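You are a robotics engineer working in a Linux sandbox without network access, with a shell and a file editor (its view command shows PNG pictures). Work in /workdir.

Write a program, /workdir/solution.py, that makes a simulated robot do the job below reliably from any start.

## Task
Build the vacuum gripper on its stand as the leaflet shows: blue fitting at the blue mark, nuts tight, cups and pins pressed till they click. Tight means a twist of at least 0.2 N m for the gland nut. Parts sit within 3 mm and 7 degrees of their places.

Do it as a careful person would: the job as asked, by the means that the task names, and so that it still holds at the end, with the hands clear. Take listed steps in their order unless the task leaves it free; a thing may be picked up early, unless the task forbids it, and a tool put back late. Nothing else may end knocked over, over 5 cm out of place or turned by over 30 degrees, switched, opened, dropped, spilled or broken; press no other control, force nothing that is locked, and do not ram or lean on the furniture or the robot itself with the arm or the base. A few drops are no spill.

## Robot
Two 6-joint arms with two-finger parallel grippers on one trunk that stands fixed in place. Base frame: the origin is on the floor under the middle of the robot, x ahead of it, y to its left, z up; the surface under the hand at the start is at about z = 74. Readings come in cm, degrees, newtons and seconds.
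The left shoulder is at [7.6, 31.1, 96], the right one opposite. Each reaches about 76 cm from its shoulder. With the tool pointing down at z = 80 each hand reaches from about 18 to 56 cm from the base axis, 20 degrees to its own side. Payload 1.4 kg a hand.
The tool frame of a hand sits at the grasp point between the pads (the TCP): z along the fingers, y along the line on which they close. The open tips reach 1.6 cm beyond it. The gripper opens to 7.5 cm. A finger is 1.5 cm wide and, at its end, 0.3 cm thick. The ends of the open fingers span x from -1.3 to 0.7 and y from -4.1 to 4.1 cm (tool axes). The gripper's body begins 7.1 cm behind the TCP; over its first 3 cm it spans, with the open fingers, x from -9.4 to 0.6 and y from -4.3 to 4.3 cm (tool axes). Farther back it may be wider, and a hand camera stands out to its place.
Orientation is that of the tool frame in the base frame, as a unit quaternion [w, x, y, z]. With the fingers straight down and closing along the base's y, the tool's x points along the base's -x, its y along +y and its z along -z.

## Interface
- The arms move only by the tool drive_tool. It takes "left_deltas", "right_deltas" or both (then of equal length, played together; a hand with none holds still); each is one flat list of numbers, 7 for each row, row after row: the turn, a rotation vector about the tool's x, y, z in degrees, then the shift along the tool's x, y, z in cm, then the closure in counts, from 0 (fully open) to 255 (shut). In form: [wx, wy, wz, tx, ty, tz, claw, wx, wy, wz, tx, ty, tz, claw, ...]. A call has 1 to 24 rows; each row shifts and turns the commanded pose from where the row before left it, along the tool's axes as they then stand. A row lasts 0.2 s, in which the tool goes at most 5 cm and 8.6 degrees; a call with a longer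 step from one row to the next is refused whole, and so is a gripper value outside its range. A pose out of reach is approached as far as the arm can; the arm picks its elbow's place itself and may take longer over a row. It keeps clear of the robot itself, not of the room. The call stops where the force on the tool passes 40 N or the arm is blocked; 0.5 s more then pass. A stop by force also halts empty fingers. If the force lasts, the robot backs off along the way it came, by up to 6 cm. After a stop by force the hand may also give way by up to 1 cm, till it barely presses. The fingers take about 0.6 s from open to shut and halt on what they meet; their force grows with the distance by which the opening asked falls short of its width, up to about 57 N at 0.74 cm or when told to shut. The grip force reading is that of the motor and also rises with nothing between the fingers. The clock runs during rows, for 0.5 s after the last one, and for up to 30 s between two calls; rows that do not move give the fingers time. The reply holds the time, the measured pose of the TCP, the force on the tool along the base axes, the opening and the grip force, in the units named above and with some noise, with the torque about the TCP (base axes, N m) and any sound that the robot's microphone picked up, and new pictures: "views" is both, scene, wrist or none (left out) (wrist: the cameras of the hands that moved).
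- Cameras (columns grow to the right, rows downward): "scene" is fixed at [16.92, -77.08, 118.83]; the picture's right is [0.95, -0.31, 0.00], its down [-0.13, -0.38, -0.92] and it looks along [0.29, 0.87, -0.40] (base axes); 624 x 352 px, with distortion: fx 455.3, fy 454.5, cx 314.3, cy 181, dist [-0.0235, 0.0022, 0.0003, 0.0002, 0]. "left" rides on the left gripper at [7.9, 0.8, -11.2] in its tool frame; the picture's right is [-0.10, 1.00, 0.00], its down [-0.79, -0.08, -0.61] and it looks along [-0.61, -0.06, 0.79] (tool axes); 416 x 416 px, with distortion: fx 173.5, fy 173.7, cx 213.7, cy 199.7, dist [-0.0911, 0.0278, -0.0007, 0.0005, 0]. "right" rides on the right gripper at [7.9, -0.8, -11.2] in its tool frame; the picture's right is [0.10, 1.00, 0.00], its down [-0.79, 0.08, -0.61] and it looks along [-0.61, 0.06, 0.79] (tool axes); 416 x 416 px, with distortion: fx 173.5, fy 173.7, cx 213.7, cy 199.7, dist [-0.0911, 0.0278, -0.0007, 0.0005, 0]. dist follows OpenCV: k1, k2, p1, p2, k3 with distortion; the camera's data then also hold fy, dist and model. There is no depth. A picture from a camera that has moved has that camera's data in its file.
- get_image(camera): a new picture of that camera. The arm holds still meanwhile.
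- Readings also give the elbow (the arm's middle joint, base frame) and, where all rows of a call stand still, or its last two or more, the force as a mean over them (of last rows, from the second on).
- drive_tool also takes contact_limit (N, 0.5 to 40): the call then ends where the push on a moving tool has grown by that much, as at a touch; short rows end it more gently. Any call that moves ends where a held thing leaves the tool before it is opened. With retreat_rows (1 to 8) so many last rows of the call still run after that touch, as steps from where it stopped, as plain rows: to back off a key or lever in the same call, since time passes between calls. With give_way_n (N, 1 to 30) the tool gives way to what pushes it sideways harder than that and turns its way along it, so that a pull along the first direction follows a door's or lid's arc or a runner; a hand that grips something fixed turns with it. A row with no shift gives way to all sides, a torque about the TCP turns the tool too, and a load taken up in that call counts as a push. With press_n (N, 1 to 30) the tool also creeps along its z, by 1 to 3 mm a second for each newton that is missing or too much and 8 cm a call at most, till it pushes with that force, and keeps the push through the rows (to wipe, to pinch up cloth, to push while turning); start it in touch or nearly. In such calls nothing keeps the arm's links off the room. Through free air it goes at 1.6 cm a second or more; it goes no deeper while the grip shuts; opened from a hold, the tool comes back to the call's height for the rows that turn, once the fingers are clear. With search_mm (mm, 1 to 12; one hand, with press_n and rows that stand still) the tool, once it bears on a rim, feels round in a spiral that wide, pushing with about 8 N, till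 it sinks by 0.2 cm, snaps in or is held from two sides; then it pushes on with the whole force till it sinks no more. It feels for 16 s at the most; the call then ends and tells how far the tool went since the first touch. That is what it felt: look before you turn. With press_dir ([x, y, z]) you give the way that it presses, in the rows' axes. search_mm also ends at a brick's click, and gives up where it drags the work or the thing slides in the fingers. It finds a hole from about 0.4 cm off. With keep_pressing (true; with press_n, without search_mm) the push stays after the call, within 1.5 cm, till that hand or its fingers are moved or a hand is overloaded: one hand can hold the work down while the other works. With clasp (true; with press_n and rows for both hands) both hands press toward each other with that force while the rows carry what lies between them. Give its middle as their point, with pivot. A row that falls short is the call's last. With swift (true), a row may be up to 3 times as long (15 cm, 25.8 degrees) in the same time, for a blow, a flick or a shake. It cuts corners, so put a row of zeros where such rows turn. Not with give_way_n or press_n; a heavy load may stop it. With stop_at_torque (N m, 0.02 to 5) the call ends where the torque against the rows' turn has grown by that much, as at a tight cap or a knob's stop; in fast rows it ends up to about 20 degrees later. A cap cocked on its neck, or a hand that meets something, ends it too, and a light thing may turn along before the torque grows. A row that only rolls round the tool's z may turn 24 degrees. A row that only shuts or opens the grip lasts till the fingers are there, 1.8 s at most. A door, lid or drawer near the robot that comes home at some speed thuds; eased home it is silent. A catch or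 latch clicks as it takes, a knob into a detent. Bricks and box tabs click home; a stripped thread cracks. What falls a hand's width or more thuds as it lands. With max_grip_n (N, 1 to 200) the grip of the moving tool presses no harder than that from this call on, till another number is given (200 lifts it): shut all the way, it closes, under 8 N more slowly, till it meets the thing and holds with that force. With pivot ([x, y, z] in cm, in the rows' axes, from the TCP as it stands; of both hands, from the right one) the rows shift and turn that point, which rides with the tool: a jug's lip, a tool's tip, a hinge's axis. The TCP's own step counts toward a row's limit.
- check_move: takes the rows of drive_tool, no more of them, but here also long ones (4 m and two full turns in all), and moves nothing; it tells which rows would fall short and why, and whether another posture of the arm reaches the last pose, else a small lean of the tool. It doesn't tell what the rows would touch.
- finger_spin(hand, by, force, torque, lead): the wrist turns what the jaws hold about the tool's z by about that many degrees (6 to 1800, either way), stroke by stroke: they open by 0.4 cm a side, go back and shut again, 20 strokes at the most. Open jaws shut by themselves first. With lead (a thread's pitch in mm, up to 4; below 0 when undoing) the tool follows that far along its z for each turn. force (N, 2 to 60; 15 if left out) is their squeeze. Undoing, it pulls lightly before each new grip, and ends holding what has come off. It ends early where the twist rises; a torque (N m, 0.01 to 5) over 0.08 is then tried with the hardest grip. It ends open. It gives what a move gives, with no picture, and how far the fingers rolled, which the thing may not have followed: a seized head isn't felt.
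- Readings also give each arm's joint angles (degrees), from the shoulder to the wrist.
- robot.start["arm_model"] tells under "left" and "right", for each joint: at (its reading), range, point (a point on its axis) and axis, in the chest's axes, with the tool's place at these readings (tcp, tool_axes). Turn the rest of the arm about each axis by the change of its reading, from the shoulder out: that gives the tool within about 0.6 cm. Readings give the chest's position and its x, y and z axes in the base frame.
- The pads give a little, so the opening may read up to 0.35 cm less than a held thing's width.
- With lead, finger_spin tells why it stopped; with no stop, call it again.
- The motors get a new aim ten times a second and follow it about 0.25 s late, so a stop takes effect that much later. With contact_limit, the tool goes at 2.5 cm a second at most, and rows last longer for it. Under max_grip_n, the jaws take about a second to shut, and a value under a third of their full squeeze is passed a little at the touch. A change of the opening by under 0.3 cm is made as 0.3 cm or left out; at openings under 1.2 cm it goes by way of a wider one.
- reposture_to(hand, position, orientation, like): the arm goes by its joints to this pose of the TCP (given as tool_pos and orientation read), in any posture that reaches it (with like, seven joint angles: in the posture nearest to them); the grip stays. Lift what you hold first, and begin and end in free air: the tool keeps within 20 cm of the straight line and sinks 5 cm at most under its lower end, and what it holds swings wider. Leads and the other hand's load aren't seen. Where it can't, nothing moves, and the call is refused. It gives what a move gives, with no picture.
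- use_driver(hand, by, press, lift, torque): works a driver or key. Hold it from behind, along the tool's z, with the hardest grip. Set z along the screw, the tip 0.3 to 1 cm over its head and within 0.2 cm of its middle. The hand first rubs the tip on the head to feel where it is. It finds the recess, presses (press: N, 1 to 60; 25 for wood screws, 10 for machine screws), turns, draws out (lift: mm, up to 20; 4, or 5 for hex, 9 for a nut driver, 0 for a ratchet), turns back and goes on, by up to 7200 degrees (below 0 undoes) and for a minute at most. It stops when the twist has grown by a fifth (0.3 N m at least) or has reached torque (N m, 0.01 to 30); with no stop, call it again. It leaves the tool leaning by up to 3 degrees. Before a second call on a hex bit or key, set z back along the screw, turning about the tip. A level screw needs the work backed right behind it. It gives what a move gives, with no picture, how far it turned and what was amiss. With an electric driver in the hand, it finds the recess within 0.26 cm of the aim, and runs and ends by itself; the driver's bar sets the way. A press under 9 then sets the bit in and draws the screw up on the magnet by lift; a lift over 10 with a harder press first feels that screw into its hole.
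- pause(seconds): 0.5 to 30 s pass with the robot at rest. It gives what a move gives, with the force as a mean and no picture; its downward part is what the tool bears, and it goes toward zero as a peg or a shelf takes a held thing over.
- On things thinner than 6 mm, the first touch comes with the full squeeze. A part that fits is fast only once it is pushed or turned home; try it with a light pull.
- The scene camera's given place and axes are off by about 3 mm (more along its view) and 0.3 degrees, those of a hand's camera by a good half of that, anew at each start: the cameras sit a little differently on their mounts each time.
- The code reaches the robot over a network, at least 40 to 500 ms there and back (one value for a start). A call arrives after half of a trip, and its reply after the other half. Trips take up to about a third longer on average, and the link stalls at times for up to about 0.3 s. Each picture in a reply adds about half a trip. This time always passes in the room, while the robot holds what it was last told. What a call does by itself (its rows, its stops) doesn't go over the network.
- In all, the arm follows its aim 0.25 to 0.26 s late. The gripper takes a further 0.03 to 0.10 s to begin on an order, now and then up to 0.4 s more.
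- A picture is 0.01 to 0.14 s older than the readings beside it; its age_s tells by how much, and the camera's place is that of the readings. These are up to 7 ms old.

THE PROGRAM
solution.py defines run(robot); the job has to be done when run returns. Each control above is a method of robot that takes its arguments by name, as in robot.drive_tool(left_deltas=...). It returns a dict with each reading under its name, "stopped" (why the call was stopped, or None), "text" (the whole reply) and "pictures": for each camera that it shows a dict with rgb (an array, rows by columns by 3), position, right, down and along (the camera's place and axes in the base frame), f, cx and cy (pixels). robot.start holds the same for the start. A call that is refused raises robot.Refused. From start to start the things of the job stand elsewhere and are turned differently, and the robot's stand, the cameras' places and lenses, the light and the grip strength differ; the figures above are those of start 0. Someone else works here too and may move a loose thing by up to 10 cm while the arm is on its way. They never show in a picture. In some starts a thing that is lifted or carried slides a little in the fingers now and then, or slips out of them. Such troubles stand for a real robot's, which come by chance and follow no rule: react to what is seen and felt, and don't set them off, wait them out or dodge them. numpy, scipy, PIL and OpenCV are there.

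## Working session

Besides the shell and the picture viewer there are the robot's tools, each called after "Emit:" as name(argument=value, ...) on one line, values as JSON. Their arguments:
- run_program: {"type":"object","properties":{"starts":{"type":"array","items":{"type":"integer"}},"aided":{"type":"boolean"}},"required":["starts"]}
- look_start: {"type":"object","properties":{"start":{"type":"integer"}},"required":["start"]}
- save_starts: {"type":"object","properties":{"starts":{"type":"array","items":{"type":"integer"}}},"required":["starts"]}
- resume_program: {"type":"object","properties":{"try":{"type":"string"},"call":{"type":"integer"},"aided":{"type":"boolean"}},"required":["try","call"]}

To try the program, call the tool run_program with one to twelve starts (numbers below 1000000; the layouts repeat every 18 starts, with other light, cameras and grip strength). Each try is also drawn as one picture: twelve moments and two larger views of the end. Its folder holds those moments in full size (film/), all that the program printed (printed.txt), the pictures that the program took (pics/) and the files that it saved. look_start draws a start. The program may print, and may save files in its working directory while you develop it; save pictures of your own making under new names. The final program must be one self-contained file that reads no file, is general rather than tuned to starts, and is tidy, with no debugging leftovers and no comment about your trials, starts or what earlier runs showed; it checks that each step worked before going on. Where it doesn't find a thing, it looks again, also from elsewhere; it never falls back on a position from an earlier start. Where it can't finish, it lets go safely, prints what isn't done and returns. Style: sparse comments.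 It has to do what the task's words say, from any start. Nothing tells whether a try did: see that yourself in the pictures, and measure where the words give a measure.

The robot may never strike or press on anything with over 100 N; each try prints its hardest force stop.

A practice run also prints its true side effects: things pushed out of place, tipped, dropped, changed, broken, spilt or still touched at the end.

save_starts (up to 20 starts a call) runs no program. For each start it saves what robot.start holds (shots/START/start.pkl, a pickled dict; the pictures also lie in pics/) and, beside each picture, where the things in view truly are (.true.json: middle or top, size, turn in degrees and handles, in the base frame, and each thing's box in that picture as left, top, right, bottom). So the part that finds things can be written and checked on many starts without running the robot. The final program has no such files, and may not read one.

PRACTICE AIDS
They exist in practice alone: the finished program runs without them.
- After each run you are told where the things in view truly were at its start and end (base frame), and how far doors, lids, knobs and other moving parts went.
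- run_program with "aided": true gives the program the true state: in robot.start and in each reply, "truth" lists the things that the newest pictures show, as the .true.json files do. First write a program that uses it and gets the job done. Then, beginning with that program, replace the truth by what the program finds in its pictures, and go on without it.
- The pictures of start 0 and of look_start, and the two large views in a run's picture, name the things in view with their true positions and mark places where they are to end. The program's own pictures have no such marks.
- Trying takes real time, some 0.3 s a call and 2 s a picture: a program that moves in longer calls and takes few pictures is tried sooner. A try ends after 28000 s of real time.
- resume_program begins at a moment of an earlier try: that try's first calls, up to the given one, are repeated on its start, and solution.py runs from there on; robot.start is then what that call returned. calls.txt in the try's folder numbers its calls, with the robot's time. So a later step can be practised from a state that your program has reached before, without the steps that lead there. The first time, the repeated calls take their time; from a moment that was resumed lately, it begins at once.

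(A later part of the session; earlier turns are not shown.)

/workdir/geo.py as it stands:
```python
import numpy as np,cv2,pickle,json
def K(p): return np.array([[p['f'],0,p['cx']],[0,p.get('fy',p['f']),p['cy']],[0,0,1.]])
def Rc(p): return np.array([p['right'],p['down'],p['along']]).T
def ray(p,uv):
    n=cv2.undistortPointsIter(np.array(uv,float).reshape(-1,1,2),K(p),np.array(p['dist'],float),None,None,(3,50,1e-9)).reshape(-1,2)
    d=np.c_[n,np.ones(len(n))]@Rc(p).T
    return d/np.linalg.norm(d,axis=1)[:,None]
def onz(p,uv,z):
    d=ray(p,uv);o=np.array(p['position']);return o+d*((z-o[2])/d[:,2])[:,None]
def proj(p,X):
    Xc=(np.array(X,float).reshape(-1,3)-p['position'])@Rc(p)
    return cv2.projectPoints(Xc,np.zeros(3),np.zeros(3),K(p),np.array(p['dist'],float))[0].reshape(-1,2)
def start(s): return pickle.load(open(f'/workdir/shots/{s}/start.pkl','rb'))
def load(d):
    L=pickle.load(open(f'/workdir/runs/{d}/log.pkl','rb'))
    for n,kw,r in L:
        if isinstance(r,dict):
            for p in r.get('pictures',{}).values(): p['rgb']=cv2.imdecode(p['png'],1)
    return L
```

```bash
cd /workdir; cat src/a_kin.py src/b_vis.py src/c_shapes.py
```

```text
from collections import defaultdict
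from functools import cache, cached_property
from itertools import product
from types import SimpleNamespace

import cv2
import numpy as np
from scipy.linalg import block_diag
from scipy.ndimage import binary_dilation, gaussian_filter1d
from scipy.spatial import ConvexHull
from scipy.spatial.transform import Rotation

DOWN = np.diag([-1.0, 1.0, -1.0])
UP = np.array([0.0, 0.0, 1.0])


def rot(v):
    return cv2.Rodrigues(np.radians(np.asarray(v, float)))[0]


def rotvec(R):
    return np.degrees(Rotation.from_matrix(R).as_rotvec())


def rz(a):
    return rot([0, 0, a])


def unit(v):
    return v / np.maximum(np.linalg.norm(v, axis=-1, keepdims=True), 1e-12)


def wrap(a):
    return (a + 180.0) % 360.0 - 180.0


def adjoint(p, R):
    """Turns a twist (cm, degrees) in the frame (p, R) into one about the base origin."""
    A = np.zeros((6, 6))
    A[:3, :3] = A[3:, 3:] = R
    A[:3, 3:] = np.radians([[0, -p[2], p[1]], [p[2], 0, -p[0]], [-p[1], p[0], 0]] @ R)
    return A


def compose(a, b):
    return a[0] + a[1] @ b[0], a[1] @ b[1]


def invert(a):
    return -a[1].T @ a[0], a[1].T


def nudge(twist):
    return twist[:3], rot(twist[3:])


def aim(heading, tilt):
    return rz(heading) @ rot([0, -tilt, 0]) @ DOWN


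class Kinematics:
    JOINTS = [0, 1, 3, 4, 5, 6]

    def __init__(self, start, side):
        m = start['arm_model'][side]
        origin, axes = np.array(start['chest position']), np.array(start['chest axes']).T
        self.at = np.array(m['at'])[self.JOINTS]
        self.range = np.array(m['range'])[self.JOINTS]
        self.point = np.array(m['point'])[self.JOINTS] @ axes.T + origin
        self.axis = unit(np.array(m['axis'])[self.JOINTS] @ axes.T)
        self.tcp = axes @ np.array(m['tcp']) + origin
        self.tool = Rotation.from_matrix(axes @ np.array(m['tool_axes']).T).as_matrix()
        P, A = self.point, self.axis
        self.base = P[0, :2]
        self.shoulder = np.linalg.norm(P[1, :2] - self.base), P[1, 2]
        wrist = P[4] + A[4] * ((P[5] - P[4]) @ A[4])
        self.links = [np.linalg.norm(v) for v in (P[2] - P[1], P[3] - P[2], wrist - P[3])]
        self.offset = self.tool.T @ (self.tcp - wrist)
        mirror = np.sign(A[0, 2])
        self.sign = np.array([mirror, 1, 1, 1, mirror, mirror])
        self.zero = np.zeros(6)
        self.zero = self.at - self.inverse(self.tcp, self.tool)

    def chain(self, q):
        R, t, points, axes = np.eye(3), np.zeros(3), [], []
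        for p, a, d in zip(self.point, self.axis, q - self.at):
            points.append(R @ p + t)
            axes.append(R @ a)
            R = R @ rot(a * d)
            t = points[-1] - R @ p
        return R @ self.tcp + t, R @ self.tool, np.array(points), np.array(axes)

    def forward(self, q):
        return self.chain(q)[:2]

    def jacobian(self, q):
        p, _, points, axes = self.chain(q)
        return np.vstack([np.cross(axes, p - points).T, axes.T])

    def inverse(self, p, R):
        a, b, c = self.links
        wrist = p - R @ self.offset
        yaw = np.arctan2(*(wrist[:2] - self.base)[::-1])
        out = np.array([np.cos(yaw), np.sin(yaw), 0.0])
        side = np.array([-out[1], out[0], 0.0])
        z = R[:, 2]
        pitch = np.arctan2(z @ out, z[2]) % (2 * np.pi)
        r = (wrist[:2] - self.base) @ out[:2] - c * np.sin(pitch) - self.shoulder[0]
        h = wrist[2] - c * np.cos(pitch) - self.shoulder[1]
        cos = (r * r + h * h - a * a - b * b) / (2 * a * b)
        if abs(cos) > 1:
            return None
        elbow = np.arccos(cos)
        upper = np.arctan2(r, h) - np.arctan2(b * np.sin(elbow), a + b * cos)
        hinge = np.cos(pitch) * out - np.sin(pitch) * UP
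        roll = np.arctan2(-hinge @ R[:, 1], hinge @ R[:, 0])
        raw = [yaw, upper, elbow, pitch - upper - elbow, -np.arcsin(z @ side), roll]
        return self.zero + self.sign * np.degrees(raw)

    def margin(self, q):
        return -99.0 if q is None else min((q - self.range[:, 0]).min(), (self.range[:, 1] - q).min(), q[2] - self.zero[2])


def read_pose(reply, side):
    w, x, y, z = reply[side + '_orientation']
    return np.array(reply[side + '_tool_pos'], float), Rotation.from_quat([x, y, z, w]).as_matrix()
from a_kin import *


TABLE = 74.0
COLOURS = {
    'mat': (108, 140, 178), 'white': (205, 212, 222), 'alu': (180, 196, 216), 'bar': (50, 56, 70),
    'hole': (8, 8, 10), 'chrome': (185, 192, 205), 'bronze': (165, 110, 60), 'pin': (175, 155, 45),
    'brass': (165, 140, 45), 'red': (175, 55, 45), 'blue': (40, 85, 190), 'hand': (40, 42, 48), 'mirror': (0, 0, 0)}
MATERIALS = list(COLOURS)
PALETTE = np.array(list(COLOURS.values()), float)
SHADES = {'mat': 'mat', 'white': 'light', 'alu': 'light', 'bar': 'dark', 'bronze': 'yellow', 'pin': 'yellow',
          'brass': 'yellow', 'red': 'red', 'blue': 'blue'}
MAT_TONE = np.array([4.95, -0.39, -0.22])
OPPONENT = np.array([[0.2, 0.2, 0.2], [0.71, -0.71, 0.0], [0.41, 0.41, -0.82]])


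def on_mat(X):
    return (X[..., 0] > 17) & (X[..., 0] < 72) & (X[..., 1] > -46) & (X[..., 1] < 53)


class Hull:
    """Convex solid given by its corners."""

    def __init__(self, points, material, weight=1.0, crease=0.0, base=1.0):
        self.points, self.material = np.array(points, float), MATERIALS.index(material)
        self.weight, self.crease, self.base = weight, crease, base
        hull = ConvexHull(self.points)
        self.planes = np.unique(hull.equations.round(6), axis=0)
        self.centre = self.points.mean(0)
        self.radius = np.linalg.norm(self.points - self.centre, axis=1).max()
        self.edges = []
        for i, others in enumerate(hull.neighbors):
            for j in others[others > i]:
                a, b = hull.equations[i, :3], hull.equations[j, :3]
                if a @ b < 0.99999:
                    self.edges.append((*np.intersect1d(hull.simplices[i], hull.simplices[j]), a, b))

    def outline(self, eye, spacing):
        for i, j, a, b in self.edges:
            p, q = self.points[i], self.points[j]
            front = int(a @ (eye - p) > 0) + int(b @ (eye - p) > 0)
            weight = [0, self.base if min(a[2], b[2]) < -0.99 else 1, self.crease if max(a[2], b[2]) > 0.99 else 0][front]
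            if weight:
                dp, dq = np.linalg.norm(p - eye), np.linalg.norm(q - eye)
                n = int(np.linalg.norm((p - eye) / dp - (q - eye) / dq) / spacing)
                s = np.arange(1, n) / max(n, 1)
                s = s * dp / (s * dp + (1 - s) * dq)
                yield p + s[:, None] * (q - p), unit(q - p), (a + b) * [1, 1, front == 1], weight, front == 2

    def hit(self, eye, rays):
        rate = rays @ self.planes[:, :3].T
        t = -(self.planes[:, :3] @ eye + self.planes[:, 3]) / np.where(rate == 0, 1e-12, rate)
        near, far = np.where(rate < 0, t, -np.inf).max(1), np.where(rate >= 0, t, np.inf).min(1)
        return np.where((near < far) & (near > 0), near, np.inf)


def box(x0, x1, y0, y1, z0, z1, *style):
    return Hull([(x, y, z) for x in (x0, x1) for y in (y0, y1) for z in (z0, z1)], *style)


class Cone:
    """Frustum round a line parallel to the body's z."""

    def __init__(self, z0, z1, r0, r1, material, weight=1.0, x=0.0):
        self.foot, self.length, self.r0, self.r1 = np.array([x, 0.0, z0]), z1 - z0, r0, r1
        self.material, self.weight = MATERIALS.index(material), weight
        self.slope = (r1 - r0) / self.length
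        self.centre = self.foot + UP * self.length / 2
        self.radius = np.hypot(self.length / 2, max(r0, r1))

    def outline(self, eye, spacing):
        e = eye - self.foot
        step = spacing * np.linalg.norm(e) * 0.6
        toward = np.arctan2(e[1], e[0])
        half = np.arccos(np.clip((self.r0 + self.slope * e[2]) / max(np.hypot(*e[:2]), 1e-6), -1, 1))
        for z, r, facing in ((0.0, self.r0, e[2] < 0), (self.length, self.r1, e[2] > self.length)):
            a0, a1 = (half, 2 * np.pi - half) if facing else (-half, half)
            n = int(round((a1 - a0) * r / step))
            a = toward + a0 + (a1 - a0) * (np.arange(n) + 0.5) / max(n, 1)
            X = self.foot + np.c_[r * np.cos(a), r * np.sin(a), np.full(n, z)]
            yield X, np.c_[-np.sin(a), np.cos(a), np.zeros(n)], X - self.centre, 1, False
        for a in (toward - half, toward + half) if 0 < half < np.pi else ():
            out = np.array([np.cos(a), np.sin(a), 0.0])
            line = out * (self.r1 - self.r0) + UP * self.length
            n = int(round(np.linalg.norm(np.cross(line, unit(e))) / step))
            yield self.foot + out * self.r0 + ((np.arange(n) + 0.5) / max(n, 1))[:, None] * line, unit(line), out, 1, False

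    def hit(self, eye, rays):
        e = eye - self.foot
        r, dr = self.r0 + self.slope * e[2], self.slope * rays[:, 2]
        a = (rays[:, :2] ** 2).sum(1) - dr * dr
        b = rays[:, :2] @ e[:2] - r * dr
        disc = b * b - a * (e[:2] @ e[:2] - r * r)
        t = (-b - np.sqrt(np.maximum(disc, 0))) / np.where(a == 0, 1e-12, a)
        z = e[2] + t * rays[:, 2]
        best = np.where((disc > 0) & (t > 0) & (z >= 0) & (z <= self.length), t, np.inf)
        for z, radius in ((0.0, self.r0), (self.length, self.r1)):
            t = (z - e[2]) / np.where(rays[:, 2] == 0, 1e-12, rays[:, 2])
            inside = (t > 0) & (((e[:2] + t[:, None] * rays[:, :2]) ** 2).sum(1) < radius ** 2)
            best = np.where(inside, np.minimum(best, t), best)
        return best


class View:
    """A picture with the estimate of the camera's true pose."""

    def __init__(self, picture, camera):
        self.rgb = picture['rgb'].astype(np.float32)
        self.camera, self.p, self.R = camera, camera.p, camera.R
        self.f = np.array([picture['f'], picture.get('fy', picture['f'])])
        self.c = np.array([picture['cx'], picture['cy']]) - 0.5
        self.dist = np.array(picture.get('dist', np.zeros(5)), float)

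    def lens(self, X):
        x, y = np.clip(X[:, :2] / np.maximum(X[:, 2:], 1e-3), -3, 3).T
        k1, k2, p1, p2, k3 = self.dist
        r = x * x + y * y
        s = 1 + r * (k1 + r * (k2 + r * k3))
        return np.c_[x * s + 2 * p1 * x * y + p2 * (r + 2 * x * x), y * s + p1 * (r + 2 * y * y) + 2 * p2 * x * y] * self.f + self.c

    def project(self, X):
        return self.lens((np.reshape(X, (-1, 3)) - self.p) @ self.R)

    def rays(self, uv):
        K = np.array([[self.f[0], 0, self.c[0]], [0, self.f[1], self.c[1]], [0, 0, 1]])
        n = cv2.undistortPointsIter(np.array(uv, float).reshape(-1, 1, 2), K, self.dist, None, None, (3, 30, 1e-6))[:, 0]
        return unit(np.c_[n, np.ones(len(n))] @ self.R.T)

    def within(self, uv, border=2):
        return ((uv >= border) & (uv <= np.array(self.rgb.shape[1::-1]) - 1 - border)).all(-1)

    def sample(self, uv, image=None):
        uv = uv.astype(np.float32)
        return cv2.remap(self.rgb if image is None else image, uv[..., 0], uv[..., 1], cv2.INTER_CUBIC, borderMode=cv2.BORDER_REPLICATE)

    def on_table(self, uv, height=0.0):
        rays = self.rays(uv)
        return self.p + rays * ((TABLE + height - self.p[2]) / np.minimum(rays[:, 2:], -1e-3))

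    @cached_property
    def shades(self):
        """Masks of the broad colour classes, judged against the mat."""
        log = np.log(cv2.GaussianBlur(self.rgb, (0, 0), 0.6) + 10)
        tone = np.stack([log.mean(-1), log[..., 0] - log[..., 2], log[..., 0] - log[..., 1]], -1)
        uv = np.mgrid[:tone.shape[1]:8, :tone.shape[0]:8].reshape(2, -1).T
        spots = tone[uv[:, 1], uv[:, 0]]
        mat = on_mat(self.on_table(uv)) & (np.abs(spots - MAT_TONE) < [0.75, 0.17, 0.11]).all(1)
        light, warm, red = np.moveaxis(tone - (np.median(spots[mat], 0) if mat.sum() > 20 else MAT_TONE), -1, 0)
        return {'mat': (np.abs(warm) < 0.1) & (np.abs(light) < 0.5),
                'light': (light > -0.1) & (warm > 0.1) & (warm < 0.7),
                'dark': (light < -0.3) & (warm < 0.7) & ((light < -0.5) | (warm > 0.08)),
                'yellow': (warm > 0.7) & (red < 0.56 * warm),
                'red': (warm > 0.7) & (red > 0.56 * warm),
                'blue': (warm < -0.3) & (warm - red < -0.17)}


def cast(bodies, eye, rays):
    """Depth, material, body and solid that each ray meets first."""
    depth = np.where((rays[:, 2] < -1e-3) & (eye[2] > TABLE), (TABLE - 0.02 - eye[2]) / np.minimum(rays[:, 2], -1e-3), 1e4)
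    found = np.tile([0, -1, -1], (len(rays), 1))
    for i, body in enumerate(bodies):
        e, local = body.R.T @ (eye - body.p), rays @ body.R
        for j, solid in enumerate(body.solids):
            to = solid.centre - e
            reach = to @ to - solid.radius ** 2
            near = np.flatnonzero(local @ to > np.sqrt(reach)) if reach > 0 else np.arange(len(rays))
            if len(near):
                t = solid.hit(e, local[near])
                closer = t < depth[near]
                depth[near[closer]], found[near[closer]] = t[closer], (solid.material, i, j)
    return depth, *found.T


def outlines(view, bodies, wanted, spacing=3.0):
    """Points on the visible outlines of the wanted bodies, with the colour step expected across each."""
    rows = []
    for i, body in enumerate(bodies):
        eye = body.R.T @ (view.p - body.p)
        for j, solid in enumerate(body.solids if body in wanted else ()):
            for X, T, away, weight, crease in solid.outline(eye, spacing / view.f[0]) if solid.weight else ():
                row = np.empty((len(X), 17))
                row[:, :3], row[:, 3:6], row[:, 6:9], row[:, 9:12] = X, body.at(X), T @ body.R.T, away @ body.R.T
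                row[:, 12:] = i, j, solid.weight * weight, solid.material, crease
                rows.append(row)
    rows = np.vstack(rows + [np.zeros((0, 17))])
    rows = rows[view.within(view.project(rows[:, 3:6]), 3)]
    local, X, T, away = (rows[:, k:k + 3] for k in (0, 3, 6, 9))
    owner, part, material = (rows[:, k].astype(int) for k in (12, 13, 15))
    distance, ray = np.linalg.norm(X - view.p, axis=1), unit(X - view.p)
    out = unit(np.cross(T, ray))
    out *= np.sign((away * out).sum(1))[:, None]
    crease = rows[:, 16] > 0
    shifts = np.array([-0.15, -1.3, 0.4, 1.6, -3.0, 3.0]) / view.f[0]
    depth, seen, whose, which = (a.reshape(6, -1) for a in cast(bodies, view.p, unit(ray + shifts[:, None, None] * out).reshape(-1, 3)))
    hand = MATERIALS.index('hand')
    good = (whose[0] == owner) & (which[0] == part) & (seen[1] == material)
    good &= np.where(crease, (seen[3] == material) | (seen[3] == 0), (seen[2] == seen[3]) & (seen[2] != material))
    good &= (material == hand) | (seen != hand).all(0)
    uv = view.project(X)
    normal = unit(view.project(X + 0.01 * T) - uv)[:, ::-1] * [1, -1]
    normal *= np.sign((normal * (view.project(X + 0.01 * out) - uv)).sum(1))[:, None]
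    edges = dict(local=local, uv=uv, normal=normal, owner=owner, part=part, weight=rows[:, 14], inner=material, outer=seen[2],
                 step=PALETTE[seen[2]] * (1 - 0.3 * crease[:, None]) - PALETTE[material])
    return {k: v[good] for k, v in edges.items()}


def scan(view, edges, reach):
    """Strength of the expected colour step along each outline point's normal, in steps of half a pixel."""
    s = np.arange(-reach - 2.0, reach + 2.01, 0.5)
    profile = view.sample(edges['uv'][:, None] + s[:, None] * edges['normal'][:, None]) @ OPPONENT.T
    step = edges['step'] @ OPPONENT.T
    change = ((profile[:, 6:] - profile[:, :-6]) * 0.25 + (profile[:, 5:-1] - profile[:, 1:-5]) * 0.5
              + (profile[:, 4:-2] - profile[:, 2:-4]) * 0.45)
    shiny = (edges['inner'] == MATERIALS.index('mirror')) | (edges['outer'] == MATERIALS.index('mirror'))
    slope = np.where(shiny[:, None], np.linalg.norm(change, axis=2), np.einsum('nsc,nc->ns', change, unit(step)))
    return s[3:-3], slope, np.where(shiny, 40, np.linalg.norm(step, axis=1))


def measure(view, edges, reach):
    """Adds to each outline point the nearest colour step and how far it is trusted."""
    s, slope, size = scan(view, edges, reach)
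    s, a, b, c = s[1:-1], slope[:, :-2], slope[:, 1:-1], slope[:, 2:]
    score = np.where((b >= a) & (b > c), np.minimum(b, size[:, None]) * np.exp(-0.5 * (s / reach) ** 2), 0)
    k, n = score.argmax(1), np.arange(len(score))
    a, b, c, hit = a[n, k], b[n, k], c[n, k], score[n, k] > 0
    offset = s[k] + 0.25 * (c - a) / np.maximum(2 * b - a - c, 1e-3) * hit
    found = edges['uv'] + offset[:, None] * edges['normal']
    inside, outside = view.sample(found[:, None] + np.array([[-1.5], [1.5]]) * edges['normal'][:, None]).mean(2).T
    trust = edges['weight'] * hit * (b > 0.2 * size) * (size > 12) * np.clip((b - 4) / 16, 0, 1)
    return dict(edges, found=found, trust=trust, contrast=(inside - outside) / (np.abs(inside + outside) + 1))
from b_vis import *

PORTS = (-9.23, -3.08, 3.08, 9.23)
PIN_HOLES = (-6.155, 6.155)
BED, BAR_TOP, PORT_TOP = 2.57, 2.02, 3.0


def stand_solids():
    solids = [box(-12.96, 12.96, -3.95, 3.95, 0, 0.75, 'alu', 1, 1, 0), box(8.5, 12.54, -3.76, -2.56, 0.75, 0.77, 'blue'),
              box(-15.17, 15.17, -1.16, 1.16, 0, 0.38, 'alu', 0.7, 1, 0)]
    for k in (1, -1):
        solids += [box(k * 6.04, k * 12.18, -2.37, 2.37, 0.75, BED, 'alu', 0.5, 0.6, 0),
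                   box(k * 11.27, k * 12.1, -1.18, 1.18, BED, 3.3, 'white', 0.3, 0.5, 0)]
        solids += [box(k * 6.3, k * 8.52, j * 1.56, j * 2.34, BED, 3.3, 'white', 0.3, 0.5, 0) for j in (1, -1)]
    return solids


def manifold_solids():
    solids = [box(-11.2, 11.2, -1.5, 1.5, 0, BAR_TOP, 'bar', 1, 0.3, 0.05), box(9.2, 10.4, -3.2, -2.1, 0.4, 1.6, 'blue', 0),
              box(9.2, 10.4, -2.1, -1.5, 0.4, 1.6, 'chrome', 0)]
    for x in PORTS:
        solids += [Cone(BAR_TOP, PORT_TOP, 0.715, 0.715, 'chrome', 0.7, x), Cone(PORT_TOP, PORT_TOP + 0.002, 0.54, 0.54, 'hole', 1, x)]
    return solids + [Cone(BAR_TOP, BAR_TOP + 0.002, 0.36, 0.36, 'hole', 1, x) for x in PIN_HOLES]


def turned(material, *profile, weight=1.0):
    return [Cone(z0, z1, r0, r1, material, weight) for (z0, r0), (z1, r1) in zip(profile, profile[1:]) if z1 > z0]


def finger_solids(sign, width):
    levels = [(1.6, -0.7, 0.28), (-1.1, -2.68, 0.745), (-4, -4.39, 1.95), (-5.2, -9.4, 2.4), (-7.1, -9.4, 2.4)]
    rings = [[(x, sign * (width / 2 + y), z) for x, y in ((0.6, 0), (0.6, t), (back, 0), (back, t / 2))] for z, back, t in levels]
    return [Hull(a + b, 'hand', float(i < 2)) for i, (a, b) in enumerate(zip(rings, rings[1:]))]


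def hand_solids(width):
    palm = [box(-9.4, 0.6, -4.3, 4.3, -10.1, -6, 'hand', 0), Cone(-22, -10, 3, 3, 'hand', 0, -4.4)]
    return finger_solids(1, width) + finger_solids(-1, width) + palm


SOLIDS = {
    'stand': stand_solids(),
    'manifold': manifold_solids(),
    'rack': [box(-8, 8, -6.49, 6.49, 0, 1.8, 'white', 1, 0.5, 0.05)],
    'board': [box(-9.49, 9.49, -5.49, 5.49, 0, 0.8, 'white', 1, 0.5, 0.05)],
    'filter': turned('bronze', (0, 0.455), (1.2, 0.455)),
    'stem': turned('mirror', (0, 0.42), (1.1, 0.42), (1.1, 0.7), (1.3, 0.7), (1.3, 0.42), (4.3, 0.42), (4.3, 0.28), (5.3, 0.28), weight=0.5),
    'nut': turned('brass', (0, 1.3), (1.4, 1.3)) + [Cone(1.4, 1.402, 0.44, 0.44, 'hole', 0.3), Cone(-0.002, 0, 0.78, 0.78, 'hole', 0.3)],
    'cup': turned('red', (0, 0.62), (1.24, 0.62), (1.38, 0.73), (1.6, 0.55), (2.0, 0.79)),
    'pin': turned('pin', (0, 0.3), (1.2, 0.3), (1.2, 0.575), (3.63, 0.575), (4.85, 0.23))}

SLOTS = {
    'rack': [('filter', x, -4.5, 1.8) for x in (-6, -2, 2, 6)] + [('stem', x, 4.5, 0.7) for x in (-6, -2, 2, 6)]
    + [('pin', x, 0, 0.6) for x in (-2, 2)],
    'board': [(kind, x, y, 0.8) for kind, y in (('nut', -2.8), ('cup', 3.0)) for x in (-7.2, -2.4, 2.4, 7.2)]}

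# How a loose part can rest: the lean of its axis and the height of its foot.
RESTS = {'filter': [(0, 0), (90, 0.455)], 'stem': [(95, 0.8)], 'nut': [(0, 0), (180, 1.4), (90, 1.3)],
         'cup': [(0, 0), (180, 2.0), (85, 0.62)], 'pin': [(90, 0.575)]}
LENGTHS = {'filter': 1.2, 'stem': 5.3, 'nut': 1.4, 'cup': 2.0, 'pin': 5.0}
```

```bash
cd /workdir; cat src/d_est.py src/e_find.py
```

```text
from c_shapes import *

LEVEL = np.zeros(3), np.eye(3)


class Frame:
    """A pose relative to a parent; its error is part of the world's state."""

    def __init__(self, world, kind, parent, local, spread):
        self.world, self.kind, self.parent, self.local = world, kind, parent, local
        self.solids = SOLIDS.get(kind, [])
        self.slot = world.extend(spread)
        world.frames.append(self)
        self.refresh()

    @property
    def pose(self):
        return self.p, self.R

    def at(self, local):
        return np.asarray(local, float) @ self.R.T + self.p

    def lineage(self):
        return [self] + (self.parent.lineage() if self.parent else [])

    def refresh(self):
        local = compose(self.local, nudge(self.world.x[self.slot]))
        self.p, self.R = compose(self.parent.pose if self.parent else LEVEL, local)
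        self.jacobian = adjoint(self.p, self.R)

    def full_jacobian(self):
        J = np.zeros((6, len(self.world.x)))
        for frame in self.lineage():
            J[:, frame.slot] = frame.jacobian
        return J


class Tool(Frame):
    """The true tool pose: the read one, corrected for offsets, sag, backlash and the arm's mounting."""
    MEAN = [0] * 6 + [0, 0.05, 0, 0.45, 0, 0] + [-0.09, -0.06, 0, -0.03, -0.06, -0.05] + [0] * 18
    DRIFT = np.array([0.09, 0.05, 0.05, 0.06, 0.11, 0.08])
    STRAINED = np.array([0.1, 0.1, 0.1, 0.35, 0.35, 0.4])
    SPREAD = ([0.3, 0.5, 0.5, 2.5, 1.0, 4.0] + [0, 0.04, 0.04, 0.3, 0.3, 0] + [0.05] * 6 + [0.1, 0.1, 0.1, 0.1, 0.7, 0.1]
              + [0.45, 0.45, 0.45, 0.7, 0.7, 0] + list(DRIFT))

    def __init__(self, world, start, side):
        self.side, self.kin = side, Kinematics(start, side)
        self.q, self.lash, self.slip, self.width = self.kin.at, np.zeros(6), LEVEL, None
        self.bound, self.strained, self.load = False, False, 0.0
        super().__init__(world, 'hand', None, None, self.SPREAD)
        world.x[self.slot] = self.MEAN
        self.read(start)

    def error(self, q):
        p, R, points, axes = self.kin.chain(q)
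        centres = np.vstack([(points[1:4] + points[2:5]) / 2, p + R @ [-4.4, 0, -12], p])
        carried = np.array([1.3, 1.0, 0.8, 1.0, -self.load / 9.8]) * (np.array([1, 2, 3, 5, 5]) >= np.arange(6)[:, None])
        moment = carried @ centres - carried.sum(1)[:, None] * points
        torque = 0.098 * (moment[:, 0] * axes[:, 1] - moment[:, 1] * axes[:, 0])
        return np.array([np.ones(6), torque, self.lash, np.radians(q - [15, 40, 80, 55, 90, 0]), np.zeros(6), np.ones(6)])

    def mounting(self):
        foot = self.kin.point[0], np.eye(3)
        return compose(compose(foot, nudge(self.world.x[self.slot][24:30])), invert(foot))

    def refresh(self):
        factors = self.error(self.q)
        p, R, points, axes = self.kin.chain(self.q + (factors * self.world.x[self.slot].reshape(6, 6)).sum(0))
        self.p, self.R = compose(self.mounting(), compose((p, R), self.slip))
        joints = np.vstack([np.radians(np.cross(points, axes)).T, axes.T])
        self.jacobian = np.hstack([joints * f for f in factors])
        self.jacobian[:, 24:30] = adjoint(self.kin.point[0], np.eye(3))

    def read(self, reply):
        self.reading = read_pose(reply, self.side)
        q, exact = np.array(reply[self.side + '_joint angles'])[self.kin.JOINTS], self.kin.inverse(*self.reading)
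        q = exact if exact is not None and np.abs(exact - q).max() < 2 else q
        step, self.q = q - self.q, q
        self.lash = np.clip(self.lash + step / 0.15, -1, 1)
        self.slip = compose(invert(self.kin.forward(q)), self.reading)
        kept = np.exp(-np.abs(step) / 6 - np.abs(step).sum() / 60)
        kept *= 0.7 if self.bound else 0.2 if self.strained else 1
        self.world.fade(np.arange(self.slot.stop - 6, self.slot.stop), kept, self.STRAINED if self.bound else self.DRIFT)
        self.strained, self.load = self.bound, self.bound * max(reply[self.side + '_ft_force'][2] - 3, 0)
        if self.width != reply[self.side + '_gripper_width']:
            self.width = reply[self.side + '_gripper_width']
            self.solids = hand_solids(self.width)

    def joints_for(self, pose):
        """The joint readings at which the tool truly has this pose, or None."""
        true = self.kin.inverse(*compose(invert(self.mounting()), compose(pose, invert(self.slip))))
        q = true
        for _ in range(0 if true is None else 2):
            q = true - (self.error(q) * self.world.x[self.slot].reshape(6, 6)).sum(0)
        return q


class World:
    """Kalman filter over the arms' errors and the poses of all things, fed with outlines seen by the hand cameras."""
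    MODEL_ERROR = np.diag([0.012] * 3 + [0.06] * 3) ** 2

    def __init__(self):
        self.x, self.P, self.frames = np.zeros(0), np.zeros((0, 0)), []

    def extend(self, spread):
        self.x = np.r_[self.x, np.zeros(len(spread))]
        self.P = block_diag(self.P, np.diag(np.square(spread)))
        return slice(len(self.x) - len(spread), len(self.x))

    def refresh(self):
        for frame in sorted(self.frames, key=lambda f: len(f.lineage())):
            frame.refresh()

    def save(self):
        return self.x.copy(), self.P.copy(), [(f.parent, f.local) for f in self.frames]

    def restore(self, saved):
        self.x, self.P = saved[0].copy(), saved[1].copy()
        for frame, link in zip(self.frames, saved[2]):
            frame.parent, frame.local = link
        self.refresh()

    def bodies(self, root=None):
        return [f for f in self.frames if f.solids and (root is None or root in f.lineage())]

    def fade(self, index, kept, spread):
        self.x[index] *= kept
        self.P[index] *= kept[:, None]
        self.P[:, index] *= kept
        self.P[index, index] += (1 - kept ** 2) * np.square(spread)

    def place(self, frame, parent, local, spread):
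        frame.parent, frame.local = parent, local
        self.fade(np.r_[frame.slot], np.zeros(6), spread)
        self.refresh()

    def loosen(self, frame, spread, about=None):
        A = np.linalg.solve(frame.jacobian, adjoint(*(about or frame.pose))) * spread
        self.P[frame.slot, frame.slot] += A @ A.T

    def relative(self, frame, other):
        return np.linalg.solve(adjoint(*frame.pose), frame.full_jacobian() - (other.full_jacobian() if other else 0))

    def attach(self, frame, parent):
        T = np.eye(len(self.x))
        T[frame.slot] = self.relative(frame, parent)
        self.P = T @ self.P @ T.T
        self.x[frame.slot] = 0
        frame.parent, frame.local = parent, compose(invert(parent.pose if parent else LEVEL), frame.pose)
        self.refresh()

    def expect(self, frame, other, local, spread):
        """Takes in that the frame has this pose relative to the other one."""
        p, R = compose(invert(frame.pose), compose(other.pose if other else LEVEL, local))
        H = self.relative(frame, other)
        gain = np.linalg.solve(H @ self.P @ H.T + np.diag(np.square(spread)), H @ self.P).T
        self.x += gain @ np.r_[p, rotvec(R)]
        self.P -= gain @ H @ self.P
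        self.refresh()

    def settle(self, view, x):
        self.x = x
        self.refresh()
        view.p, view.R = view.camera.pose

    def linearise(self, view, bodies, edges):
        """For each body: its outline points, their pixels, their rates for a twist of the body, and that twist's rates."""
        for i in np.unique(edges['owner']):
            own, body = edges['owner'] == i, bodies[i]
            X = body.at(edges['local'][own])
            uv = view.project(X + np.eye(4, 3)[:, None] * 1e-3).reshape(4, -1, 2)
            grad = ((uv[:3] - uv[3]) * edges['normal'][own]).sum(2).T * 1e3 @ body.R
            yield body, own, uv[3], np.c_[grad, np.radians(np.cross(edges['local'][own], grad))], self.relative(body, view.camera)

    def search(self, view, bodies, edges, reach=16):
        """The likely state that lays most outlines on colour steps, from random draws."""
        groups = list(self.linearise(view, bodies, edges))
        M = np.vstack([g[4] for g in groups])
        rates = block_diag(*[g[3] for g in groups])
        values, vectors = np.linalg.eigh(M @ self.P @ M.T)
        vectors = vectors[:, values > 1e-9] / np.sqrt(values[values > 1e-9])
        basis = self.P @ M.T @ vectors
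        _, size, modes = np.linalg.svd(rates @ (M @ basis), full_matrices=False)
        basis = basis @ modes[size > 6].T
        if not basis.size:
            return self.x
        moves = (rates @ (M @ basis)).astype(np.float32)
        s, slope, size = scan(view, edges, reach)
        gain = (np.clip(slope / np.maximum(0.6 * size, 15)[:, None], 0, 1) * edges['weight'][:, None]).astype(np.float32)
        rng, best = np.random.default_rng(0), np.zeros((1, basis.shape[1]))
        for scale, blur in ((1.1, 5), (0.5, 4), (0.25, 3), (0.12, 2), (0.06, 1.5)):
            noise = rng.normal(size=(500, best.shape[1])) * scale
            draws = np.vstack([best, best[rng.integers(len(best), size=500)] + noise * (rng.random(noise.shape) < 0.6)])
            index = np.clip((2 * (moves @ draws.T.astype(np.float32) - s[0]) + 0.5).astype(np.int32), 0, len(s) - 1)
            score = np.take_along_axis(gaussian_filter1d(gain, blur), index, 1).sum(0) * blur / 6 - (draws ** 2).sum(1) / 2
            best = draws[np.argsort(-score)[:8]]
        return self.x + basis @ best[0]

    def observe(self, view, ignore=frozenset()):
        """Updates the state from a picture; gives for each body the share and the amount of its outline that is expected."""
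        bodies, prior = self.bodies(), self.x.copy()
        wanted = [b for b in bodies if not ignore & set(b.lineage()) and (b.kind != 'hand' or b is view.camera.parent)]
        self.settle(view, prior)
        H, fits = np.zeros_like(self.P), {}
        for reach in (0, 4, 2):
            edges = outlines(view, bodies, wanted, 3.0 if reach else 5.0)
            if len(edges['uv']) < 5:
                break
            if not reach:
                self.settle(view, self.search(view, bodies, edges))
                continue
            edges = measure(view, edges, reach)
            for width in (2.0, 1.2, 0.9) if reach > 2 else (0.8, 0.7):
                H, pull, bloom = np.zeros_like(self.P), np.zeros_like(prior), np.eye(len(prior))[view.camera.bloom]
                for body, own, uv, rates, M in self.linearise(view, bodies, edges):
                    contrast, trust = edges['contrast'][own], edges['trust'][own]
                    misfit = ((edges['found'][own] - uv) * edges['normal'][own]).sum(1) - contrast * (0.65 + bloom @ self.x)
                    amount = (edges['weight'][own] ** 2).sum()
                    fits[body] = (trust * np.exp(-0.5 * (misfit / 0.8) ** 2)) @ edges['weight'][own] / amount, amount
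                    weight = trust / (1 + (misfit / width) ** 2) ** 2 * (0.3 if body.kind == 'hand' else 4)
                    weight *= reach > 2 or fits[body][0] > 0.25
                    rates, M = np.c_[rates, contrast], np.vstack([M, bloom])
                    info = rates.T @ (rates * weight[:, None])
                    damp = M.T @ np.linalg.inv(np.eye(7) + info @ block_diag(self.MODEL_ERROR, 0.02))
                    H += damp @ info @ M
                    pull += damp @ (rates.T @ (weight * misfit))
                self.settle(view, prior + self.P @ np.linalg.solve(np.eye(len(prior)) + H @ self.P, pull + H @ (self.x - prior)))
        P = np.linalg.solve(np.eye(len(prior)) + self.P @ H, self.P)
        self.P = (P + P.T) / 2
        view.fits = defaultdict(lambda: (0.0, 0.0), fits)


def hand_camera(world, tool):
    sign = 1 if tool.side == 'left' else -1
    axes = np.array([[-0.0974 * sign, 0.9952, 0], [-0.787, -0.077 * sign, -0.612], [-0.6092, -0.0597 * sign, 0.7908]])
    mount = np.array([7.9, 0.776 * sign, -11.287]), Rotation.from_matrix(axes.T).as_matrix()
    camera = Frame(world, 'camera', tool, mount, [0.17] * 3 + [0.2] * 3)
    camera.bloom = world.extend([0.3])
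    return camera
from d_est import *

CELL = 0.5
GRID = np.stack(np.meshgrid(np.arange(10, 80, CELL), np.arange(-52, 60, CELL), indexing='ij'), -1)


class Bench(World):
    """The things of the job, and the ways to find them in pictures."""

    def __init__(self, start):
        super().__init__()
        self.tools = {side: Tool(self, start, side) for side in ('left', 'right')}
        self.refresh()
        self.cameras = {side: hand_camera(self, tool) for side, tool in self.tools.items()}
        self.large = [Frame(self, kind, None, (np.array([-500.0, 100 * i, TABLE]), np.eye(3)), [0] * 6)
                      for i, kind in enumerate(('stand', 'rack', 'board', 'manifold'))]
        self.stand, self.rack, self.board, self.manifold = self.large
        self.parts = [Frame(self, kind, tray, (np.array(p, float), np.eye(3)), [0.03, 0.03, 0.01, 0.5, 0.5, 0])
                      for tray in (self.rack, self.board) for kind, *p in SLOTS[tray.kind]]
        self.missing = set(self.large)

    def read(self, reply):
        for tool in self.tools.values():
            tool.read(reply)
        self.refresh()

    def in_sight(self, view, X):
        rays = unit(np.reshape(X, (-1, 3)) - view.p)
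        return view.within(view.project(X)) & (cast(list(self.tools.values()), view.p, rays)[1] == 0)

    def plan_view(self, body):
        """Points of the body and of a rim of mat as seen from above, by colour class, in the body's frame."""
        cells = np.mgrid[-17:17.1:CELL, -9:9.1:CELL, :1].reshape(3, -1).T
        eye = body.at([0, 0, 2000])
        rays = unit(body.at(cells) - eye)
        depth, material, _, _ = cast(self.bodies(body), eye, rays)
        cells[:, 2] = np.where(material > 0, (eye + rays * depth[:, None] - body.p) @ body.R[:, 2], 0.6)
        solid = (material > 0).reshape(69, -1)
        rim = (binary_dilation(solid, iterations=3) & ~binary_dilation(solid)).ravel()
        shade = np.array([SHADES.get(name, '') for name in MATERIALS])[material]
        shade[(material == 0) & ~rim] = ''
        return {name: cells[shade == name] for name in set(shade) - {''}}

    def locate(self, view, body):
        """Best colour match of a thing that stands on the table: its score and pose."""
        coarse = GRID[::2, ::2]
        seen = self.in_sight(view, np.dstack([coarse, np.full(coarse.shape[:2], TABLE + 1.5)]))
        seen = seen.reshape(coarse.shape[:2]).repeat(2, 0).repeat(2, 1)
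        layers, best = [], (0.0, body.pose)
        for name, points in self.plan_view(body).items():
            uv = view.project(np.dstack([GRID, np.full(GRID.shape[:2], TABLE + points[:, 2].mean())])).reshape(GRID.shape)
            layer = np.clip(view.sample(uv, view.shades[name].astype(np.float32)), 0, 1)
            if name in ('yellow', 'red', 'blue'):
                layer = (cv2.dilate(layer, np.ones((3, 3))) + cv2.dilate(layer, np.ones((5, 5)))) / 2
            layers.append((np.where(view.within(uv) & seen, layer, 0.25).astype(np.float32), points))
        for yaw in range(0, 360, 5):
            score = on_mat(GRID).astype(np.float32)
            for layer, points in layers:
                kernel = np.zeros((73, 73), np.float32)
                np.add.at(kernel, tuple(np.rint(rz(yaw)[:2] @ points.T / CELL).astype(int) + 36), 1 / len(points))
                score *= np.maximum(cv2.filter2D(layer, -1, kernel, borderType=cv2.BORDER_CONSTANT), 0)
            if score.max() > best[0]:
                best = score.max(), (np.r_[GRID.reshape(-1, 2)[score.argmax()], TABLE], rz(yaw))
        return best[0] ** (3 / len(layers)), best[1]

    def agreement(self, view, *bodies):
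        share, amount = np.array([view.fits[b] for b in self.bodies() if b.kind != 'stem' and set(bodies) & set(b.lineage())]).T
        return share @ amount / max(amount.sum(), 1e-6)

    def acquire(self, view, body):
        """Finds a thing on the table afresh; keeps the result only where its whole outline fits."""
        score, (p, R) = self.locate(view, body)
        saved, best = self.save(), (0.72, None, view.fits)
        corners = np.array([[x, y, 1.0] for x in (0.9, -0.9) for y in (0.8, -0.8)]) * body.solids[0].points.max(0)
        for along in (0, -1.2, 1.2, -2.4, 2.4) if score > 0.35 else ():
            self.restore(saved)
            self.place(body, None, (p + R[:, 0] * along, R), [10, 10, 0.01, 0.03, 0.03, 30])
            self.expect(body, view.camera, compose(invert(view.camera.pose), body.pose), [1.2, 1.2, 99, 99, 99, 4])
            self.observe(view)
            self.observe(view)
            fit = min(view.fits[body][0], self.agreement(view, body)) + 0.1 * (body is self.manifold)
            if fit > best[0] and self.in_sight(view, body.at(corners)).sum() >= 3:
                best = fit, self.save(), view.fits
        self.restore(best[1] or saved)
        view.p, view.R, view.fits = *view.camera.pose, best[2]
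        if best[1]:
            self.missing.discard(body)

    def lose(self, part):
        self.missing.add(part)
        part.last = part.p
        self.place(part, None, (np.array([-500.0, 0, TABLE]), np.eye(3)), [0] * 6)

    def strays(self, view, part):
        """Patches of a part's colour that no known thing explains, as lists of pixels."""
        uv = np.argwhere(view.shades[SHADES[MATERIALS[part.solids[0].material]]])[:, ::-1]
        if not len(uv):
            return []
        rays = view.rays(uv)
        depth, material, _, _ = cast(self.bodies(), view.p, rays)
        plain = np.isin(material, [MATERIALS.index(name) for name in ('mat', 'white', 'alu', 'bar')])
        mask = np.zeros(view.rgb.shape[:2], np.uint8)
        mask[tuple(uv[plain & on_mat(view.p + rays * depth[:, None])].T[::-1])] = 1
        count, labels = cv2.connectedComponents(cv2.morphologyEx(mask, cv2.MORPH_OPEN, np.ones((3, 3))))
        return [np.argwhere(labels == i)[:, ::-1] for i in range(1, count)]

    def explain(self, view, part, patch):
        """Resting poses of a part that would look like the patch, the best first, each with its overlap and its support."""
        low, high = patch.min(0) - 12, patch.max(0) + 13
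        uv = np.mgrid[low[0]:high[0], low[1]:high[1]].reshape(2, -1).T
        shown = np.zeros(high - low, bool)
        shown[tuple((patch - low).T)] = True
        shown, rays, options = shown.ravel(), view.rays(uv), []
        behind = cast(self.bodies(), view.p, rays)[0] * view.within(uv, 0)
        for floor, (lean, height) in product((0, 0.78, 1.8), RESTS[part.kind][:1]):
            for yaw in range(0, 360, 15) if lean % 180 else (0,):
                R = rz(yaw) @ rot([0, lean, 0])
                half = R[:, 2] * LENGTHS[part.kind] / 2
                spot = lambda pixels: view.on_table(pixels.mean(0), floor + height + half[2])[0]
                ghost = SimpleNamespace(p=spot(patch) - half, R=R, solids=part.solids)
                depth, _, owner, _ = cast(self.large, np.r_[spot(patch)[:2], TABLE + 20], -UP[None])
                if abs(20 - depth[0] - floor) > 0.2:
                    break
                for _ in range(2):
                    pose = ghost.p, R
                    depth, _, hit, _ = cast([ghost], view.p, rays)
                    drawn = (hit == 0) & (depth < behind)
                    if drawn.any():
                        ghost.p = ghost.p + spot(patch) - spot(uv[drawn])
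                options.append(((drawn & shown).sum() / (drawn | shown).sum(), pose, self.large[owner[0]] if floor else None))
        return sorted(options, key=lambda o: -o[0])

    def recover(self, view, part):
        """Finds a lost part afresh; keeps the result only where its outline fits."""
        options = [o for patch in self.strays(view, part) if len(patch) < 2500 for o in self.explain(view, part, patch)[:3]]
        saved, best = self.save(), (1.2, None)
        for overlap, pose, support in sorted((o for o in options if o[0] > 0.5), key=lambda o: -o[0])[:4]:
            self.restore(saved)
            self.place(part, None, pose, [0.02] * 3 + [0.5] * 3)
            self.loosen(part, [0.3, 0.3, 0, 0, 0, 8], (part.at(UP * LENGTHS[part.kind] / 2), np.eye(3)))
            self.attach(part, support)
            self.observe(view, self.missing - {part})
            score = overlap + view.fits[part][0] + 0.3 * (part.R[2, 2] > 0.9)
            if score > best[0]:
                best = score, self.save()
        self.restore(best[1] or saved)
        view.p, view.R = view.camera.pose
        if best[1]:
            self.missing.discard(part)

    def digest(self, view):
        """Takes a picture in. A thing that is not where it was is sought nearby, else marked as missing."""
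        saved = self.save()
        self.observe(view, self.missing)
        shown = sorted((b for b in self.large if view.fits[b][1] > 20), key=lambda b: -view.fits[b][1])
        for body in [b for b in shown if not b.parent]:
            if self.agreement(view, *shown) > 0.55:
                break
            self.restore(saved)
            view.p, view.R = view.camera.pose
            score, pose = self.locate(view, body)
            if score > 0.35:
                self.expect(body, view.camera, compose(invert(view.camera.pose), pose), [1, 1, 99, 99, 99, 4])
            self.observe(view, self.missing)
        for body in shown:
            if body is not self.stand and not body.parent and self.agreement(view, body) < 0.4:
                self.restore(saved)
                self.loosen(body, [1, 1, 0, 0, 0, 5])
                self.observe(view, self.missing)
                if self.agreement(view, body) < 0.7:
                    self.missing.add(body)
                    self.restore(saved)
                    self.observe(view, self.missing)
```

```bash
cd /workdir; cat dev.py; cat sec.sh show.py; ls runs runs/011_start0 | head -60; du -sh runs shots; df -h /workdir
```

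```text
import pickle as _pk, traceback as _tb, time as _tm, base64 as _b64, zlib as _zl, re as _re
np.set_printoptions(precision=2, suppress=True, linewidth=250)
def _f(v, n=2): return '[' + ' '.join(('%.*f' % (n, x)).replace('0.', '.', 1) if abs(x) < 1 else '%.*f' % (n, x) for x in np.ravel(v)) + ']'
class Rec:
    def __init__(s, robot):
        s._r = robot; s.start = robot.start; s.Refused = robot.Refused; s.log = [('start', {}, s._slim(robot.start))]
        s.out = open('o.txt', 'w'); s.snaps = []; s.checks = {}; s.base = 0
    def _slim(s, r):
        d = dict(r)
        d['pictures'] = {k: {**{a: b for a, b in p.items() if a != 'rgb'}, 'png': cv2.imencode('.png', p['rgb'])[1]} for k, p in (r.get('pictures') or {}).items()}
        return d
    def say(s, *a): print(*a, file=s.out, flush=True)
    def n(s): return len(s.log) - 1 + s.base
    def __getattr__(s, n):
        f = getattr(s._r, n)
        def g(**kw):
            r = f(**kw); s.log.append((n, dict(kw), s._slim(r))); return r
        return g
def _rel(b):
    w = b.world; ref = w.stand if b is w.manifold else w.manifold
    p, R = compose(invert(ref.pose), b.pose)
    return b.kind + _f(p) + (_f(rotvec(R), 1) if b is w.manifold else _f(np.degrees(R[:2, 2]), 1))
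def _tru(b, r):
    h = {'manifold': 3, 'filter': 1.2, 'stem': 5.3, 'nut': 1.4, 'cup': 2, 'pin': 5}[b.kind]; c = b.at([0, -.85 * (b.kind == 'manifold'), h / 2])
    T = [t for t in r.get('truth') or [] if t['name'].endswith(b.kind)]
    if not T: return ''
    t = min(T, key=lambda t: np.linalg.norm(t['centre'] - c)); d = t['centre'] - c
    return '' if np.linalg.norm(d) > 4 else '~' + _f(b.world.stand.R.T @ d, 1) + 'y%d t%d' % (t['yaw'], t['tilt'])
_run = run
def run(robot):
    rec = Rec(robot); t0 = _tm.time(); jobs = []; focus = []
    read0, digest0, init0 = Bench.read, Bench.digest, Job.__init__
    def read(w, r):
        read0(w, r)
        kw = rec.log[-1][1]; side = 'left' if 'left_deltas' in kw else 'right'; t = w.tools[side]
        held = [b for b in w.bodies() if b.parent is t]
        if held: focus[:] = held
        rows = np.reshape(kw.get(side + '_deltas', []), (-1, 7))
        extra = {k: v for k, v in r.items() if not k.startswith(('left', 'right', 'chest', 'clock', 'text', 'stopped', 'pict', 'truth', 'arm_model'))}
        rec.say(rec.n(), side[0], '%dr' % len(rows), *['%s=%s' % (k[:7], v) for k, v in kw.items() if not k.endswith(('deltas', 'dir', 'views')) and v != 200], *([_rel(b) for b in held] or [_f(t.p)]),
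                'F' + _f(r.get(side + '_mean force', r[side + '_ft_force']), 0), 'T%.2f' % r[side + '_wrist_torque'][2], 'w%.2f/%d' % (t.width, r[side + '_grasp_force']), (r['stopped'] or '')[:110], extra or '', *[_tru(b, r) for b in focus])
    def snap(w, v):
        rec.snaps.append((rec.n(), len(rec.log) - 1, v.camera.parent.side, [f.pose for f in w.frames], [t.width for t in w.tools.values()]))
    def digest(w, v, *a, **k):
        t = v.camera.parent; p0 = t.p - w.stand.p; o = digest0(w, v, *a, **k); snap(w, v)
        rec.say('    look', _f(t.p - w.stand.p - p0), *['%s%d/%d' % (b.kind[0], 100 * v.fits[b][0], v.fits[b][1]) for b in w.large if v.fits[b][1] > 15], *[_rel(b) + '%d/%d' % (100 * v.fits[b][0], v.fits[b][1]) for b in focus], *['!' + b.kind for b in w.missing])
        return o
    def init(j, *a):
        init0(j, *a); jobs.append(j)
        if CHECK:
            c = _pk.loads(_zl.decompress(_b64.b64decode(CHECK))); w = j.bench; F = w.frames; rec.base = c['n']
            w.restore((c['x'], c['P'], [(None if i is None else F[i], l) for i, l in c['links']])); w.missing = {F[i] for i in c['missing']}
            j.fitted = {k: F[i] for k, i in c['fitted'].items()}; j.out = {a for a in j.arms if a.side in c['out']}
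            for a, cl in zip(j.arms, c['claws']): a.claw = cl
    def traced(name, f):
        def g(j, *a, **k):
            w = j.bench; F = w.frames
            if name in CHECKPOINTS:
                rec.checks[rec.n()] = dict(n=rec.n(), x=w.x.copy(), P=w.P.copy(), links=[(F.index(f.parent) if f.parent else None, f.local) for f in F], missing=[F.index(b) for b in w.missing],
                                           fitted={k: F.index(v) for k, v in j.fitted.items()}, out=[a.side for a in j.out if a], claws=[a.claw for a in j.arms])
            rec.say('>>', name, *[getattr(x, 'side', None) or getattr(x, 'kind', None) or (x if isinstance(x, (str, int, float)) else '.') for x in a], '@%d' % rec.n(), '%ds' % (_tm.time() - t0))
            try: return f(j, *a, **k)
            except Exception as e:
                if not hasattr(e, 'said'): e.said = 1; rec.say('!!', name, type(e).__name__, e, '@%d' % rec.n())
                raise
        return g
    old = dict(vars(Job))
    Bench.read, Bench.digest, Job.__init__ = read, digest, init
    for name, f in old.items():
        if callable(f) and name not in QUIET: setattr(Job, name, traced(name, f))
    try: _run(rec)
    except Exception: print(_tb.format_exc()[-1500:]); rec.say(_tb.format_exc())
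    finally:
        Bench.read, Bench.digest = read0, digest0
        for name, f in old.items():
            if callable(f): setattr(Job, name, f)
        rec.say('END', '%ds' % (_tm.time() - t0), *[_rel(b) for b in jobs[0].fitted.values()]); rec.out.close()
        _pk.dump(rec.log, open('log.pkl', 'wb')); _pk.dump((rec.snaps, rec.checks), open('snaps.pkl', 'wb'))
QUIET = ('__init__', 'use', 'hold', 'run', 'steer', 'misfit', 'carrying', 'reach', 'release', 'confirm')
CHECKPOINTS = ('fit', 'mount', 'tighten')
#!/bin/bash
# sec.sh RUN from to
awk -v a=$2 -v b=$3 '/^[0-9]+ /{n=$1} n>=a&&n<=b' runs/$1/o.txt | sed -e 's/ [sbr][0-9]*\/[0-9]*//g; s/  */ /g; s/\(manifold\|filter\|stem\|nut\|cup\|pin\)\[/[/; s/\/5[5-9]//' | cut -c1-${4:-150}
"""show.py run focus half scale n...   focus: tip | kind:index | full ; n<0 → no dots"""
import sys;sys.path.insert(0,'src')
from g_plan import *
from dv2 import *
import geo,pickle
from mont import mont
d=sys.argv[1];L=pickle.load(open(f'runs/{d}/log.pkl','rb'));SN=pickle.load(open(f'runs/{d}/snaps.pkl','rb'))[0]
w=Bench(geo.start(0))
def view(n):
    s=min(SN[::-1],key=lambda s:abs(s[0]-abs(n)));_,i,side,poses,widths=s
    for f,(p,R) in zip(w.frames,poses): f.p,f.R=p,R
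    for t,x in zip(w.tools.values(),widths): t.solids=hand_solids(x);t.width=x
    p=L[i][2]['pictures'][side];p['rgb']=cv2.imdecode(p['png'],1);v=View(p,w.cameras[side]);v.n=s[0];return v
if __name__=='__main__':
  ims=[];half=int(sys.argv[3]);S=float(sys.argv[4])
  for n in map(int,sys.argv[5:]):
    v=view(n)
    if sys.argv[2]=='full': im=draw(w,v,S,dots=n>0)[:int(270*S)][::-1,::-1].copy()
    else: im=crop(w,v,v.camera.parent.at([0,0,1.6]) - UP*float(sys.argv[2][3:] or 0) if sys.argv[2][:3]=='tip' else w.manifold.at([float(sys.argv[2]),0,4]),(half,half),S,dots=n>0)
    cv2.putText(im,str(v.n),(4,16),0,.55,(0,255,255),2);ims.append(im)
  mont(ims,min(len(ims),max(1,1650//ims[0].shape[1])),'v/a.png')
runs:
002_start1
003_start0
004_start0
004_start5
004_start7
005_start0
006_start19
006_start20
006_start21
006_start22
006_start27
006_start28
006_start29
006_start30
006_start32
006_start33
006_start34
006_start35
007_start5
008_start5
009_start0
010_start0
010_start18
010_start36
011_start0

runs/011_start0:
calls.txt
film
film.png
log.pkl
o.txt
pics
printed.txt
snaps.pkl
solution.py
464M	runs
44M	shots
Filesystem      Size  Used Avail Use% Mounted on
/dev/vda        252G  1.9G   80G   3% /
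```

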